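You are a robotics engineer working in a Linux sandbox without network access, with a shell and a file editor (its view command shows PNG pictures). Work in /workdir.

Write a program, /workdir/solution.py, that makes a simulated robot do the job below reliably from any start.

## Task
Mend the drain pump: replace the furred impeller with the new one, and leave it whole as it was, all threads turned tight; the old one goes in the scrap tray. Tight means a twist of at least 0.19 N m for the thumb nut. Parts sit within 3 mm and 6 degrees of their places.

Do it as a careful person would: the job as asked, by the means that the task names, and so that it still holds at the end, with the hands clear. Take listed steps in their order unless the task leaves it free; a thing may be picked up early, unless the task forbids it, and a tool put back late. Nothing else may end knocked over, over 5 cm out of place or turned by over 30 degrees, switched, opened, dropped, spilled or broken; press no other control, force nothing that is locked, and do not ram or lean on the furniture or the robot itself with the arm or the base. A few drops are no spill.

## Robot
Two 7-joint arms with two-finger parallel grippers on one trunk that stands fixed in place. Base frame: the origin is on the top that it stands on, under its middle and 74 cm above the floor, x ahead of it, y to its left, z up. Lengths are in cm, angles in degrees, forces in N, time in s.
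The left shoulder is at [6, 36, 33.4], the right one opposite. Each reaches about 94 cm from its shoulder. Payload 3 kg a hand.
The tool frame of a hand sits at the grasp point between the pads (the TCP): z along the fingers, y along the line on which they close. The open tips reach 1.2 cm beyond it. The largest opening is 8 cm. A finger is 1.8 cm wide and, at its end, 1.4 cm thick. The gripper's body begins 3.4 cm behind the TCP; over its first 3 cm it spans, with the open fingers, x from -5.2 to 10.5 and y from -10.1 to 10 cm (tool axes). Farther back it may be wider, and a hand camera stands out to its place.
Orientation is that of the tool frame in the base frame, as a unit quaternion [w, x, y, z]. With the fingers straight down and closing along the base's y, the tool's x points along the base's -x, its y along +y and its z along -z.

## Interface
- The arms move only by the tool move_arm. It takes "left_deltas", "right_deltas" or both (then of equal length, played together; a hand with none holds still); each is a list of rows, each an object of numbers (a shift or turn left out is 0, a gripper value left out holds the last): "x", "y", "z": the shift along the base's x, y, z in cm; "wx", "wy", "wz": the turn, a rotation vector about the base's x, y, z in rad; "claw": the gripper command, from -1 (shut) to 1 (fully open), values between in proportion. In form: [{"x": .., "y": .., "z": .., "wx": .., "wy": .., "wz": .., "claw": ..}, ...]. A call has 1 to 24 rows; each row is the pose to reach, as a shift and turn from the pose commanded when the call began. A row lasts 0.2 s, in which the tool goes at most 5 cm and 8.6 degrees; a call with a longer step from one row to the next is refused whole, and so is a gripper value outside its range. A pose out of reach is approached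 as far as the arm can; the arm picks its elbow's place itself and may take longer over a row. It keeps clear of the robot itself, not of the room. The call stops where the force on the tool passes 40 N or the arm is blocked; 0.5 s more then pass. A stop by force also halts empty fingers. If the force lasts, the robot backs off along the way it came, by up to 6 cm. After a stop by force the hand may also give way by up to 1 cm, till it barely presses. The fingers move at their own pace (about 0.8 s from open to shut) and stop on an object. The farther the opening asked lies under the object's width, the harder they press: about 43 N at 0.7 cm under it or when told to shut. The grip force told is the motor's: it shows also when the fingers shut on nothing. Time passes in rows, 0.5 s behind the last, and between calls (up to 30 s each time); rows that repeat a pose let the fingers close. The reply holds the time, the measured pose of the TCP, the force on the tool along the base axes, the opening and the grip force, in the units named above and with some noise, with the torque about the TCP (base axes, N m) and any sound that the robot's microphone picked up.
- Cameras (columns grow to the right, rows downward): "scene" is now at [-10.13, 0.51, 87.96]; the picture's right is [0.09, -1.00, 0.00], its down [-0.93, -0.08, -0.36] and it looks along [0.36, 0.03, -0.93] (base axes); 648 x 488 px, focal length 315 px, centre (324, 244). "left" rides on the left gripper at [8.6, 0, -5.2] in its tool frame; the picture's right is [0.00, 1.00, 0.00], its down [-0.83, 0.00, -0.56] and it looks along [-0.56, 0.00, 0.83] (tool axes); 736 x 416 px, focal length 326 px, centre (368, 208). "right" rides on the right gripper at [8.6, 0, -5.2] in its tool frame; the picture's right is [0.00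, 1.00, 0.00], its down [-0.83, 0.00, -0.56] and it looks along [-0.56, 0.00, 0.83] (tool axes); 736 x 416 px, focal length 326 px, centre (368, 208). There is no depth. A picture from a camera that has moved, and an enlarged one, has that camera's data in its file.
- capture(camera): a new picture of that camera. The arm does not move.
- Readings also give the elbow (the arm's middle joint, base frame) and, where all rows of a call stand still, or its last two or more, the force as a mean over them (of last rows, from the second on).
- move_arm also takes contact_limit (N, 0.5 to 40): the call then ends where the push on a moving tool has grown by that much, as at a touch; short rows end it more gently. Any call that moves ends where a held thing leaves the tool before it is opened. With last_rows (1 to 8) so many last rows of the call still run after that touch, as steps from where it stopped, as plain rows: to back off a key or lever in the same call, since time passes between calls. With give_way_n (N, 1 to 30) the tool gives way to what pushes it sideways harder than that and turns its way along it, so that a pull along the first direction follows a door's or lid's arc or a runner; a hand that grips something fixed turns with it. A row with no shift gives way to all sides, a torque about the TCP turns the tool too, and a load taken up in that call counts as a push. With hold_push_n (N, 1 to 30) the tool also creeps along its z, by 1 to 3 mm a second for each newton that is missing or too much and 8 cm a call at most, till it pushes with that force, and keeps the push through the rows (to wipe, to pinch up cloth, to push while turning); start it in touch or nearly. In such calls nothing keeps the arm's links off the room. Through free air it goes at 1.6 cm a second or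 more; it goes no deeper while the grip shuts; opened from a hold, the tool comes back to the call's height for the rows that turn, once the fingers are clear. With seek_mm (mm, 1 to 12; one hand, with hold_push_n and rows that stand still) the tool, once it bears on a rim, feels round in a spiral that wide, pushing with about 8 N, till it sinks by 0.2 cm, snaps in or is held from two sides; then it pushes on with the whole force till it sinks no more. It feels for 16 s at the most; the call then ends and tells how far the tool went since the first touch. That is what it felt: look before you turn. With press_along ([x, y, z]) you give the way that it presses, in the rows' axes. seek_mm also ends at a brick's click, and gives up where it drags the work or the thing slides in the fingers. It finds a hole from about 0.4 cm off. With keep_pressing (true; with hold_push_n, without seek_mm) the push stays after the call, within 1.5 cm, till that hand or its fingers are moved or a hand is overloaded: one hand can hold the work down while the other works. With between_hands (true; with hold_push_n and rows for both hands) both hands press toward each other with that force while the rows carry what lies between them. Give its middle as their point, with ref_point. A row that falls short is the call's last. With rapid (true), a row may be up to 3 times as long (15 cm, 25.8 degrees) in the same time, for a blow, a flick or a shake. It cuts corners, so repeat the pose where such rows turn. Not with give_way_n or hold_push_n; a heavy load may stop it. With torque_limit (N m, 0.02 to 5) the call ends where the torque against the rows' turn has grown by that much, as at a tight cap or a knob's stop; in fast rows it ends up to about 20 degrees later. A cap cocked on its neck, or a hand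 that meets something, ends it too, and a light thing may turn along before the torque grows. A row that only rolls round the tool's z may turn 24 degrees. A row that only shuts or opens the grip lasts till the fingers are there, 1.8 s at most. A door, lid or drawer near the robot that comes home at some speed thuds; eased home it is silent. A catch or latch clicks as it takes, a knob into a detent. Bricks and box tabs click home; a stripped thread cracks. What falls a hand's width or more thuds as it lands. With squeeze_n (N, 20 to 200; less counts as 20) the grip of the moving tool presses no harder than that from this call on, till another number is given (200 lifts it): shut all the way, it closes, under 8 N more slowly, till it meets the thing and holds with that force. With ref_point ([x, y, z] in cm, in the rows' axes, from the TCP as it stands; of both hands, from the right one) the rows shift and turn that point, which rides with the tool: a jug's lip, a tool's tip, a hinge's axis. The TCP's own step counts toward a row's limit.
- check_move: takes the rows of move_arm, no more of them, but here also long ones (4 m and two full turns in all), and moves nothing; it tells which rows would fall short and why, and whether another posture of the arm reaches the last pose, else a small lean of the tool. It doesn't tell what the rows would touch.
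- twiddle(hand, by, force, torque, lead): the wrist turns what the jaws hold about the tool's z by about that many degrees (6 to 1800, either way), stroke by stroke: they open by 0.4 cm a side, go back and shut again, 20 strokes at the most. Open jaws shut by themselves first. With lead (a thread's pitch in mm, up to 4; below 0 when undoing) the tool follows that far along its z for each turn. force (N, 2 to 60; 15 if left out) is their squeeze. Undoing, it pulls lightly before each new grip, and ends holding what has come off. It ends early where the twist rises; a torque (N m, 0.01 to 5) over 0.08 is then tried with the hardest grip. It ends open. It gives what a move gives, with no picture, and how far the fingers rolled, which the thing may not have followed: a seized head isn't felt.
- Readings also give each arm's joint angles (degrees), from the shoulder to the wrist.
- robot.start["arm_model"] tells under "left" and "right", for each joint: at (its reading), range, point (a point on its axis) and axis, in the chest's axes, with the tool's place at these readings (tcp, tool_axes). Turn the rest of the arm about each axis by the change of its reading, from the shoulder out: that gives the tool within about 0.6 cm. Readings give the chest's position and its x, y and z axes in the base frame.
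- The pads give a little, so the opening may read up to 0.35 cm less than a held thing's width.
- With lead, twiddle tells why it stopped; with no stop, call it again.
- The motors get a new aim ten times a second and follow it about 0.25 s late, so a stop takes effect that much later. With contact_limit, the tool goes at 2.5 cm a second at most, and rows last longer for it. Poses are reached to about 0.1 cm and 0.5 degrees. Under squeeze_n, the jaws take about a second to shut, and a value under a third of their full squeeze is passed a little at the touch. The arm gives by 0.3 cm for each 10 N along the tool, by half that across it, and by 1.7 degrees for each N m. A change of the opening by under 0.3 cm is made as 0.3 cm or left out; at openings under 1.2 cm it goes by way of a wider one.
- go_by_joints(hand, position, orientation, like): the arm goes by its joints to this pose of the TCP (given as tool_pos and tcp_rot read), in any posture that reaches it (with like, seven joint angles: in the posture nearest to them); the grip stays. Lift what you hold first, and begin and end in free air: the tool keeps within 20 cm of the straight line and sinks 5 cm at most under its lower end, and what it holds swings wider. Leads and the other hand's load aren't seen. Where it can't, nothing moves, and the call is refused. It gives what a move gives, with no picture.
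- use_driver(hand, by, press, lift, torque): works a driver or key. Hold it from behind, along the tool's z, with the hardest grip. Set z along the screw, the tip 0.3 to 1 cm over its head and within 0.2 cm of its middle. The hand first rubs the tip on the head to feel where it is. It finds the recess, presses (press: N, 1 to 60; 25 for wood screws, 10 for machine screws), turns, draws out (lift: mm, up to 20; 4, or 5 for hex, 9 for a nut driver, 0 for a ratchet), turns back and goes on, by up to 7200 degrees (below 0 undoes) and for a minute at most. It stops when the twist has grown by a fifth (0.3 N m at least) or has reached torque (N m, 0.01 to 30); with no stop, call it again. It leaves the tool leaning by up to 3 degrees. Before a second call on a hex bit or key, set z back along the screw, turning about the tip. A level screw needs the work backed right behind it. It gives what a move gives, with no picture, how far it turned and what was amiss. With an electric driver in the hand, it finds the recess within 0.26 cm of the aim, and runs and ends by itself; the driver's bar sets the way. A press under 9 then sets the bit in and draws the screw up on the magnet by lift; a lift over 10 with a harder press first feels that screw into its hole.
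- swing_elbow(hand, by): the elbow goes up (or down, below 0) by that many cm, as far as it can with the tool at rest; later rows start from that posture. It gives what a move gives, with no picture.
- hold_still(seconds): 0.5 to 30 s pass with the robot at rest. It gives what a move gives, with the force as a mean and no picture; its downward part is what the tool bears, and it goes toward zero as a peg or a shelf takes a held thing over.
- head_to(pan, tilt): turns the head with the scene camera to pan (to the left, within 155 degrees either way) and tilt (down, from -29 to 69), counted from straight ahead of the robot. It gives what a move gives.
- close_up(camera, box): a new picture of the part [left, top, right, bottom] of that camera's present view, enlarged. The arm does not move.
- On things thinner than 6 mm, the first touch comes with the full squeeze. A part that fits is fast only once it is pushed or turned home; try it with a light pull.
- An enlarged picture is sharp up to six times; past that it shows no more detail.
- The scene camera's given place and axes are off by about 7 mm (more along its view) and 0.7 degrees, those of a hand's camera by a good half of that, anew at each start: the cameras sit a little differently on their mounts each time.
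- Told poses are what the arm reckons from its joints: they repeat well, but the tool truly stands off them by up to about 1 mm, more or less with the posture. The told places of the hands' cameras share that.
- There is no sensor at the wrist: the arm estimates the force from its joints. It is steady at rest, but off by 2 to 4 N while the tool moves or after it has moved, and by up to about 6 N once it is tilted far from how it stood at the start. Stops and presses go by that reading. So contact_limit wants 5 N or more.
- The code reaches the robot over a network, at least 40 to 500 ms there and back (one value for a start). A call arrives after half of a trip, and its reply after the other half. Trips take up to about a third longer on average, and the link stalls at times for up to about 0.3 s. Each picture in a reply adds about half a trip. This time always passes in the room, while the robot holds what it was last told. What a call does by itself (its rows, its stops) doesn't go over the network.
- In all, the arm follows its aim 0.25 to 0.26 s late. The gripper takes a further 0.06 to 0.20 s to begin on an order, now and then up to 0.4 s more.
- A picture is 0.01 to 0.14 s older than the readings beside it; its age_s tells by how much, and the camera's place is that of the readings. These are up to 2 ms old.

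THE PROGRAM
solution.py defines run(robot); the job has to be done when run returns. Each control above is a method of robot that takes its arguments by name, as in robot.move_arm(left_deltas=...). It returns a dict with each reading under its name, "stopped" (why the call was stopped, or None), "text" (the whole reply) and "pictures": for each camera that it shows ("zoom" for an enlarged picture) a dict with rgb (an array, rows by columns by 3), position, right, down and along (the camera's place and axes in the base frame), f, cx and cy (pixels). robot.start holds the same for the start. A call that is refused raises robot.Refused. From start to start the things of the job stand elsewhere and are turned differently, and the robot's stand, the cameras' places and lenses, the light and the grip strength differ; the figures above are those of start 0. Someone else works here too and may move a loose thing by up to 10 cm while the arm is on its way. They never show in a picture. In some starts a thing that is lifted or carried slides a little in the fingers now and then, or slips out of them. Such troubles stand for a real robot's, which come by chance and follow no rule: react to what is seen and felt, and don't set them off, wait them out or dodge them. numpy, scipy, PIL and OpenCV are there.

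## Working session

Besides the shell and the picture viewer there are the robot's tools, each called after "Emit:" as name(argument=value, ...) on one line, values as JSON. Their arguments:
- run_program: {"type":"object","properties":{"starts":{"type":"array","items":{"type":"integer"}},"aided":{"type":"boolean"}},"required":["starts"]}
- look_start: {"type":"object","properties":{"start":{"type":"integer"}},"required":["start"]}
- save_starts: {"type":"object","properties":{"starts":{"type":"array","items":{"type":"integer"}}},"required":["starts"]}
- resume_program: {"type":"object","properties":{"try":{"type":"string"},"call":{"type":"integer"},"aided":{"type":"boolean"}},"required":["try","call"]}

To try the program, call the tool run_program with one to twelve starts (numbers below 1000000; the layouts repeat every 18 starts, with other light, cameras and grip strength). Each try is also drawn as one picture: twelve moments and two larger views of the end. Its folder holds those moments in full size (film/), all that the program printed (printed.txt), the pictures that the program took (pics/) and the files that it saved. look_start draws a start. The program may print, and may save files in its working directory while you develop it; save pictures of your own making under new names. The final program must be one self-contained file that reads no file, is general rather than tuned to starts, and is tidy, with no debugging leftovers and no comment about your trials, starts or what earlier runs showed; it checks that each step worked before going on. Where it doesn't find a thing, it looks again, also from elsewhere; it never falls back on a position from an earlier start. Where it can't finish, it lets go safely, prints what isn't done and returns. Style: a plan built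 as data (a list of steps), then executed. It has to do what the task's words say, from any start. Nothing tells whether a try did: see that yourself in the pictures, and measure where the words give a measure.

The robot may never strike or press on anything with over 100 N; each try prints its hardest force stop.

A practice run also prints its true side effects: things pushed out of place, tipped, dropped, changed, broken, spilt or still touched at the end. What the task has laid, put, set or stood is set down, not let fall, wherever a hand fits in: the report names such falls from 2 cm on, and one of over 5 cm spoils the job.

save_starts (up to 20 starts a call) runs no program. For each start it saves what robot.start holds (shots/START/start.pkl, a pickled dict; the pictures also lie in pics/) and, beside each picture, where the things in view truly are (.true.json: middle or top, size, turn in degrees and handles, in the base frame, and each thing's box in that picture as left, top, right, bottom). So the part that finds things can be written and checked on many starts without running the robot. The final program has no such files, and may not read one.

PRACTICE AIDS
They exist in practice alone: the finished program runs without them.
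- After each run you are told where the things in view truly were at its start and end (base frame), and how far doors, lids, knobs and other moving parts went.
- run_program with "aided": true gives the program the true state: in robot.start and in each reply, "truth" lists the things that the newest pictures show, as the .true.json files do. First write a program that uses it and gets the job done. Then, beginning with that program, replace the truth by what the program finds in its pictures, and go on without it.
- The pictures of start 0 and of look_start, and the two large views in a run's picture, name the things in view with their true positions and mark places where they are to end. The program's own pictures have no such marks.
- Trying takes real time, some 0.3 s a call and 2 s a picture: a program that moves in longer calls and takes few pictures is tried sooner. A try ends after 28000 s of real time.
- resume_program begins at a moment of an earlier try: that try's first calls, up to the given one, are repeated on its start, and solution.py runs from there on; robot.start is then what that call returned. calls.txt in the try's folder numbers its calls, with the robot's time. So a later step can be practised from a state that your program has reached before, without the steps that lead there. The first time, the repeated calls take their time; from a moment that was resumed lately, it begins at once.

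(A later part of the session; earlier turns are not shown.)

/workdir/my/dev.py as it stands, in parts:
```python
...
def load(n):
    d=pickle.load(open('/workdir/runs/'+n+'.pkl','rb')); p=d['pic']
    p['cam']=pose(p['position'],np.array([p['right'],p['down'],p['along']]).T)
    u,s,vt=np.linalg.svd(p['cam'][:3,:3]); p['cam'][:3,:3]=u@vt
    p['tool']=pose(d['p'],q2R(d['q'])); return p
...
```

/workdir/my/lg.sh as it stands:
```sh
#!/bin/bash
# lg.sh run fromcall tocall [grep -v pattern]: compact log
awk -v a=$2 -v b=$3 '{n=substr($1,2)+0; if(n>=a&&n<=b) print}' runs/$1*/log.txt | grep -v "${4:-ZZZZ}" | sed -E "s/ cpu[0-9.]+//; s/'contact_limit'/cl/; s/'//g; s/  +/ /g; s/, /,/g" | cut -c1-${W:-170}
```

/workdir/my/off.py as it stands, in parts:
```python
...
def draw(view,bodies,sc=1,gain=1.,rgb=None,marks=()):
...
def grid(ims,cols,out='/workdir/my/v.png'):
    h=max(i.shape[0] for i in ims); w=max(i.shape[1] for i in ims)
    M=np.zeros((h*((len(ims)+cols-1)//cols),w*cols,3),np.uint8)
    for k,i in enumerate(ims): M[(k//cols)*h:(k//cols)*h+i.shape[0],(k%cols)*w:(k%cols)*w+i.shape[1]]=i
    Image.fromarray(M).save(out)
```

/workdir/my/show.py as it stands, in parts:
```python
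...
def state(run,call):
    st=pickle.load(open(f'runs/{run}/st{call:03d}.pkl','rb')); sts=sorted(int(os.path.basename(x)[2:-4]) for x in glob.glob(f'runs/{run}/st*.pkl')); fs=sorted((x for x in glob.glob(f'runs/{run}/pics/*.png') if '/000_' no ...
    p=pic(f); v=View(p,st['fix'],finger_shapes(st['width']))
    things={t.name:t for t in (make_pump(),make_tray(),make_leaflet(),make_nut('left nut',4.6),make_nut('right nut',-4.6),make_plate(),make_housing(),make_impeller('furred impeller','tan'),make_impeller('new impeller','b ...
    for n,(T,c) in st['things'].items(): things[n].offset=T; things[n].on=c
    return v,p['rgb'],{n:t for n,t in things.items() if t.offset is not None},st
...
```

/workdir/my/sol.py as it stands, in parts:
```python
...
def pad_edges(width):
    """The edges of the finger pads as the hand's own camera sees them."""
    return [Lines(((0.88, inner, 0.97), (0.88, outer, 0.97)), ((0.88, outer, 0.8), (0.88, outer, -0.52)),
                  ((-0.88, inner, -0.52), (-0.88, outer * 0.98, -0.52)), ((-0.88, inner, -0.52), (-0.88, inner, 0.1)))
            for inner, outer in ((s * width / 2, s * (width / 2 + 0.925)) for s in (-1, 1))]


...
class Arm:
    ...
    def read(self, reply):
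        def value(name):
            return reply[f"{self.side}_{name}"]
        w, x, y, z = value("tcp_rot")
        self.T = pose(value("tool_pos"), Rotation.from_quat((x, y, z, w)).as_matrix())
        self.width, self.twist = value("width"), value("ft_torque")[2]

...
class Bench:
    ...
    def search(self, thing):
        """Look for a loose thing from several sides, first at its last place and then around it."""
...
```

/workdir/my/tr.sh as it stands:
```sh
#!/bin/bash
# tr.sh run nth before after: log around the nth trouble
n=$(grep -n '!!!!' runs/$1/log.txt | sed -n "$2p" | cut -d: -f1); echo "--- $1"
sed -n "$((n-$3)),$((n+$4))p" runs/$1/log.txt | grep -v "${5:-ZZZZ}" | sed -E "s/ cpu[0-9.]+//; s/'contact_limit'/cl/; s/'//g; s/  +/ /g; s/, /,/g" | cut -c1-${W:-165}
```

```bash
cd /workdir && cat > my/o4.py <<'EOF'
from show import *
ims=[]
for run,call in (('027_start6',28),('027_start5',28),('027_start3',28),('027_start17',28)):
    v,rgb,th,st=state(run,call); st2=pickle.load(open(sorted(glob.glob(f'runs/{run}/st*.pkl'))[9],'rb')); v.cam=v.told@st2['fix']
    hand=v.hand; v.hand=([],np.eye(4))
    im=draw(v,[(pad_edges(st['width']),v.tool)],sc=3,rgb=rgb,gain=2.0)
    ims.append(np.hstack([im[820:1200,480:900],im[820:1200,1330:1750]]))
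grid(ims,2)
EOF
python3 my/o4.py
```

```text
(no output)
```

View /workdir/my/v.png

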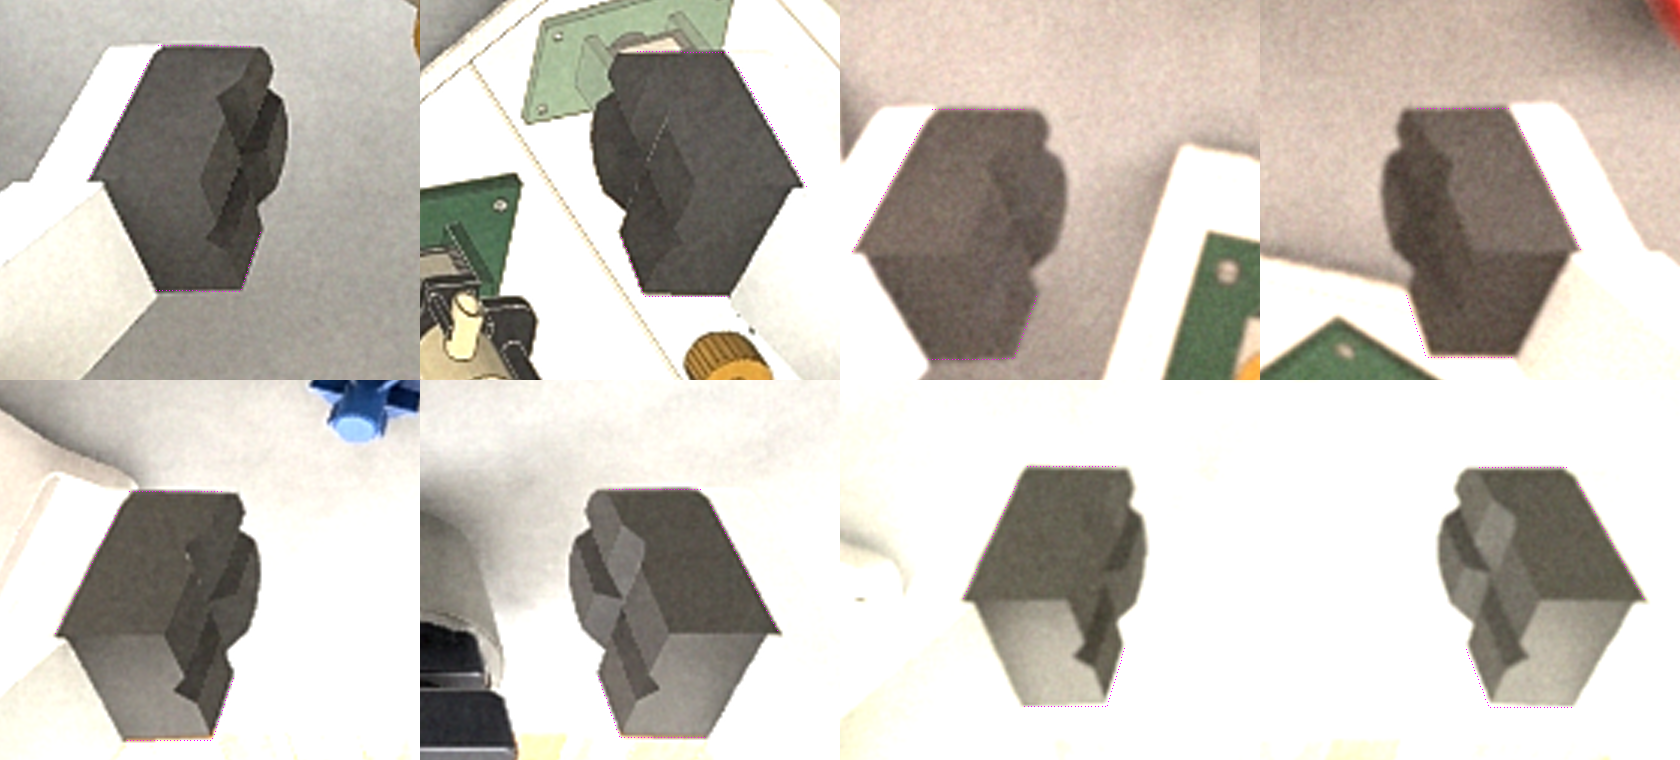

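View /workdir/my/v2.png

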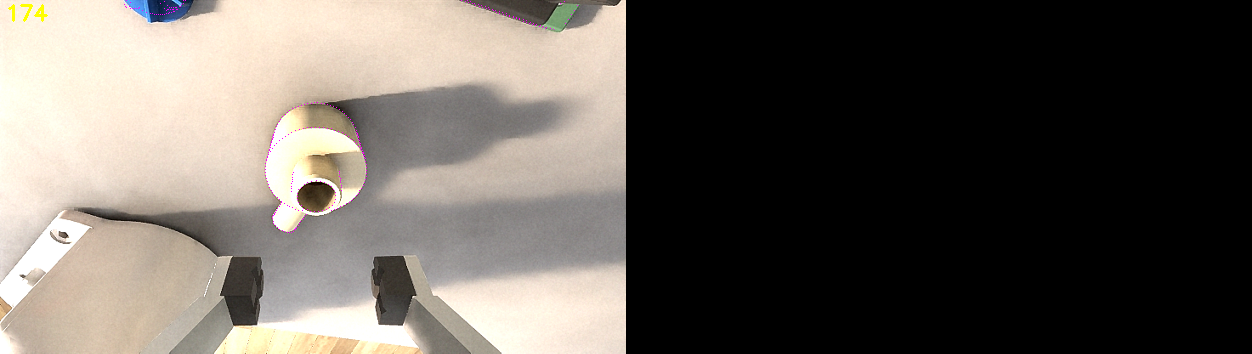

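```bash
cd /workdir && cat > my/o5.py <<'EOF'
import re,glob
for f in sorted(glob.glob('runs/027_*/log.txt')):
    L=open(f).read().split('\n'); out=[]; off=None; step=''
    for l in L:
        if '====' in l: step=l.split('==== ')[1]
        m=re.search(r'calibrate (\w+) \(\S+ \S+ (\S+)',l)
        if m: out.append(f'{m[1]} pumpz {m[2]}')
        m=re.search(r'check_hold (\w+ \w+) slid=\w+ \(\S+ \S+ (\S+)',l)
        if m: off=float(m[2]); nm=m[1]
        m=re.search(r"'contact_limit': 6\} \[\S+ \S+ (\S+)\].*force on",l)
        if m and off:
            base={'seat pump housing':7,'seat clamp plate':10.7,'press_on new impeller':8.7,'scrap furred impeller':0.4}.get(step,11.7 if 'screw_on' in step else 0)
            out.append(f"{'*' if base>1 else ''}{float(m[1])-off-base:+.2f}"); off=None
    print(f[9:-8],' '.join(out))
EOF
python3 my/o5.py; my/tr.sh 027_start5 1 12 16 " pic\|true\|best_fit"
```

```text
start0 right pumpz 0.03 +0.01 +0.05
start12 right pumpz 0.01 -0.03 -0.02 -0.03 -0.01 +0.04 *-0.10 *-0.01 *+0.00 *+0.03 *+0.03
start14 right pumpz -0.00 +0.12 +0.00 +0.00 +0.01 +0.01 *-8.42 *-0.09 *-0.00 *-0.02
start15 right pumpz 0.01 +0.00 +0.01 -0.04 +0.04 +0.02 *-8.33 *+0.03 *-0.01 *-0.02 *+0.03 *+0.03
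start17 right pumpz -0.06 -0.03 -0.06 -0.11 -0.06 -0.05 *-0.07 *-7.07 *-0.03 *-10.80 *-0.02 *+0.00 *+0.05
start2 left pumpz -0.03 -0.02 -0.06 -0.08 +0.00 +0.02 *+0.01 *-0.03 *-0.07 *+0.03 *-0.01
start3 right pumpz -0.01 +0.01 +0.02 -0.03 -0.04 +0.00 +0.02 *-0.12 *-0.02 *-0.02 *+0.01 *+0.01
start5 left pumpz -0.10 -0.02
start6 left pumpz -0.19
start7 right pumpz 0.02 +0.03 +0.00 +0.02 -0.06 -0.02 +0.01 *-0.10 *-0.01 *-0.02 *+0.04 *+0.04
start8 right pumpz 0.03 +0.03 -0.01 -0.02 +0.03 left pumpz -0.02
start9 right pumpz 0.01 -0.04 -0.05 -0.01 +0.03 +0.03 *-0.28 *+0.01 *-0.01 *-11.73 *+0.05 *+0.05
--- 027_start5
[84 171s] see_loose left nut True (30.90 -5.70 -0.00 y-150.0 l0.0)
[84 171s] ==== unscrew right nut
[85 171s] choose right nut (left,array([-210.,-0.,-0.]))
[87 178s] mv l 19 [9.58,-5.97,18.44] F [0.6,-0.3,-2.2] Tz 0.12 w 3.0 g 0.0 j [70,-7,16,-127] e 66 
[88 178s] refresh_pump (12.83 -2.77 -0.10 y-44.9 l0.0)
[88 178s] see_on_pump right nut True (9.59 -6.03 10.99 y-45.0 l0.0)
[89 182s] mv l 9 {cl: 8.0} [9.49,-6.06,15.19] F [-0.9,1.3,-0.2] Tz 0.13 w 3.0 g 0.1 j [106,-2,-21,-124] e 65 
[90 183s] mv l 8 {cl: 8.0} [9.59,-6.04,14.79] F [-0.6,0.2,0.4] Tz 0.16 w 3.0 g 0.1 j [106,-1,-21,-125] e 65 ["left hand out of reach,approached as far as the arm can
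[90 183s] !!!! TROUBLE the left arm was stopped: out of reach
[91 184s] mv l 1 [9.59,-6.04,14.79] F [-0.35,0.41,0.03] Tz 0.12 w 3.61 g 0.0 j [106,-1,-21,-124] e 65 
[92 187s] mv l 13 {cl: 15} [9.62,-6.04,20.01] F [-0.5,-0.7,-0.8] Tz -0.1 w 3.61 g 0.0 j [104,-9,-20,-121] e 66 
[92 187s] ==== unscrew right nut
[93 187s] ck left hand would fall short: row 5,6 (row 5: the arm would meet the robots body; short by 1.0 cm and 0.0 degrees; another posture of the arm reaches the 
[94 187s] ck left hand would fall short: row 6,7 (row 6: the arm would meet the robots body; short by 1.0 cm and 0.0 degrees; another posture of the arm reaches the 
[95 187s] ck left hand would fall short: row 6,7 (row 6: the arm would meet the robots body; short by 1.1 cm and 0.0 degrees; another posture of the arm reaches the 
[96 187s] ck left hand would fall short: row 8,9 (row 8: the arm would meet the robots body; short by 0.9 cm and 0.0 degrees; another posture of the arm reaches the 
[97 187s] ck left hand would fall short: row 8,9 (row 8: the arm would meet the robots body; short by 1.2 cm and 0.0 degrees; another posture of the arm reaches the 
[98 187s] ck left hand would fall short: row 10,11 (row 10: the arm would meet the robots body; short by 0.9 cm and 0.0 degrees; another posture of the arm reaches t
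[99 187s] ck left hand would fall short: row 10,11 (row 10: the arm would meet the robots body; short by 1.3 cm and 0.0 degrees; another posture of the arm reaches t
[100 187s] ck left hand would fall short: row 12,13 (row 12: the arm would meet the robots body; short by 1.4 cm and 0.0 degrees; another posture of the arm reaches 
[101 187s] ck left hand would fall short: row 12,13 (row 12: the arm would meet the robots body; short by 0.8 cm and 0.0 degrees; another posture of the arm reaches 
[102 187s] ck left hand would fall short: row 14,15 (row 14: the arm would meet the robots body; short by 1.5 cm and 0.0 degrees; another posture of the arm reaches 
[103 187s] ck left hand would fall short: row 15,16 (row 15: the arm would meet the robots body; short by 0.8 cm and 0.0 degrees; another posture of the arm reaches 
[104 187s] ck left hand would fall short: row 14,15 (row 14: the arm would meet the robots body; short by 0.8 cm and 0.0 degrees; another posture of the arm reaches 
[105 187s] ck left hand would fall short: row 15,16 (row 15: the arm would meet the robots body; short by 0.8 cm and 0.0 degrees; another posture of the arm reaches 
```

```bash
cd /workdir && W=135 my/lg.sh 027_start5 106 130 " pic\|true\|best_fit" | cut -c1-135 | head -30; W=140 my/lg.sh 027_start5 28 42 " pic\|true\|best_fit"; SC=0.85 python3 my/show.py 027_start5 2 88 24
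```

```text
[106 187s] ck left hand would fall short: row 15,16 (row 15: the arm would meet the robots body; short by 1.5 cm and 0.0 degrees; anoth
[107 187s] ck left hand would fall short: row 15,16 (row 15: the arm would meet the robots body; short by 0.8 cm and 0.0 degrees; no cl
[108 187s] ck left hand would fall short: row 15,16 (row 15: the arm would meet the robots body; short by 0.8 cm and 0.0 degrees; anoth
[109 187s] ck left hand would fall short: row 15,16 (row 15: the arm would meet the robots body; short by 0.8 cm and 0.0 degrees; no cl
[110 187s] ck left hand would fall short: row 15,16 (row 15: the arm would meet the robots body; short by 0.8 cm and 0.0 degrees; anoth
[111 187s] ck left hand would fall short: row 15,16 (row 15: the arm would meet the robots body; short by 0.8 cm and 0.0 degrees; anoth
[111 187s] choose right nut False
[111 187s] !!!! TROUBLE no hand can get at the right nut
[112 194s] mv l 1 [9.62,-6.04,19.99] F [-0.42,-0.62,-0.87] Tz -0.12 w 4.2 g 0.0 j [104,-9,-20,-121] e 66 
[113 195s] mv l 3 {cl: 15} [9.62,-6.03,20.52] F [-1.0,0.6,-0.1] Tz 0.07 w 4.2 g 0.1 j [104,-10,-20,-120] e 66 
[113 195s] ==== unscrew right nut
[113 195s] !!!! TROUBLE the hand has no room to turn the right nut
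[114 196s] mv l 1 [9.61,-6.03,20.51] F [-0.95,0.73,-0.11] Tz 0.07 w 4.79 g 0.1 j [104,-10,-20,-120] e 66 
[115 198s] mv l 3 {cl: 15} [9.61,-6.04,21.02] F [0.5,0.4,-0.3] Tz -0.05 w 4.79 g 0.0 j [104,-11,-19,-120] e 66 
[115 198s] ==== unscrew right nut
[115 198s] !!!! TROUBLE the hand has no room to turn the right nut
[116 199s] mv l 1 [9.61,-6.04,21.01] F [0.51,0.3,-0.26] Tz -0.05 w 5.4 g 0.0 j [104,-11,-19,-120] e 66 
[117 200s] mv l 3 {cl: 15} [9.59,-6.08,21.48] F [0.0,-0.4,0.3] Tz 0.03 w 5.4 g 0.1 j [104,-11,-19,-120] e 66 
[117 200s] ==== unscrew right nut
[117 200s] !!!! TROUBLE the hand has no room to turn the right nut
[118 202s] mv l 1 [9.59,-6.09,21.47] F [-0.18,-0.36,0.3] Tz 0.02 w 5.99 g 0.0 j [104,-11,-19,-120] e 66 
[119 203s] mv l 3 {cl: 15} [9.6,-6.09,22.0] F [-0.5,0.6,-2.2] Tz 0.02 w 5.99 g 0.1 j [104,-12,-19,-120] e 66 
[121 209s] mv l 24 [46.82,40.57,31.37] F [0.2,-0.5,-1.2] Tz 0.11 w 5.99 g 0.0 j [40,-32,-44,-63] e 63 
[122 214s] mv l 22 [5.96,75.95,39.99] F [-1.3,0.1,-1.7] Tz 0.09 w 5.99 g 0.1 j [-26,-49,-49,-13] e 58 
[28 58s] sweep pump (13.00 -2.81 0.00 y-42.0 l0.0) 2.07
[28 58s] calibrate left (12.82 -2.73 -0.10 y-45.0 l0.0) [ 0.277 0.015 -0.13 ] [0.268 0.025 0.083]
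[28 58s] ==== unscrew left nut
[29 58s] choose left nut (left,array([-120.,-0.,0.]))
[31 67s] mv l 12 [15.99,0.5,18.51] F [-1.9,2.0,0.4] Tz 0.13 w 2.94 g 0.0 j [78,-16,-4,-44] e 66 
[32 67s] refresh_pump (12.84 -2.76 -0.10 y-44.9 l0.0)
[32 67s] see_on_pump left nut True (16.08 0.49 11.00 y-44.9 l0.0)
[33 70s] mv l 10 {cl: 8.0} [16.05,0.48,15.14] F [-0.4,0.6,-0.8] Tz 0.08 w 2.94 g 0.0 j [78,-10,-4,-45] e 66 
[34 72s] mv l 8 {cl: 8.0} [16.09,0.47,12.5] F [-2.0,-0.1,-0.8] Tz 0.24 w 2.94 g 0.2 j [78,-4,-4,-46] e 65 
[36 74s] mv l 1 {squeeze_n: 200} [16.02,0.51,12.47] F [-3.48,1.68,-0.57] Tz 0.06 w 2.41 g 46.6 j [78,-4,-4,-46] e 66 
[38 74s] stroke_ends [-269. 31.]
[39 77s] mv l 7 [15.98,0.47,12.52] F [-4.5,-1.5,-0.3] Tz 0.01 w 2.38 g 47.0 j [64,-4,11,104] e 66 
[40 78s] mv l 1 [15.98,0.48,12.52] F [0.26,-0.04,-0.3] Tz 0.06 w 3.0 g 0.0 j [64,-4,11,104] e 66 
[41 82s] mv l 14 [16.05,0.41,12.59] F [-0.1,0.1,0.1] Tz 0.05 w 3.0 g 0.2 j [78,-4,-4,-195] e 66 
[42 83s] mv l 1 {squeeze_n: 40} [16.02,0.42,12.59] F [-2.16,-1.54,-0.42] Tz 0.01 w 2.41 g 36.7 j [78,-4,-4,-195] e 65 
```

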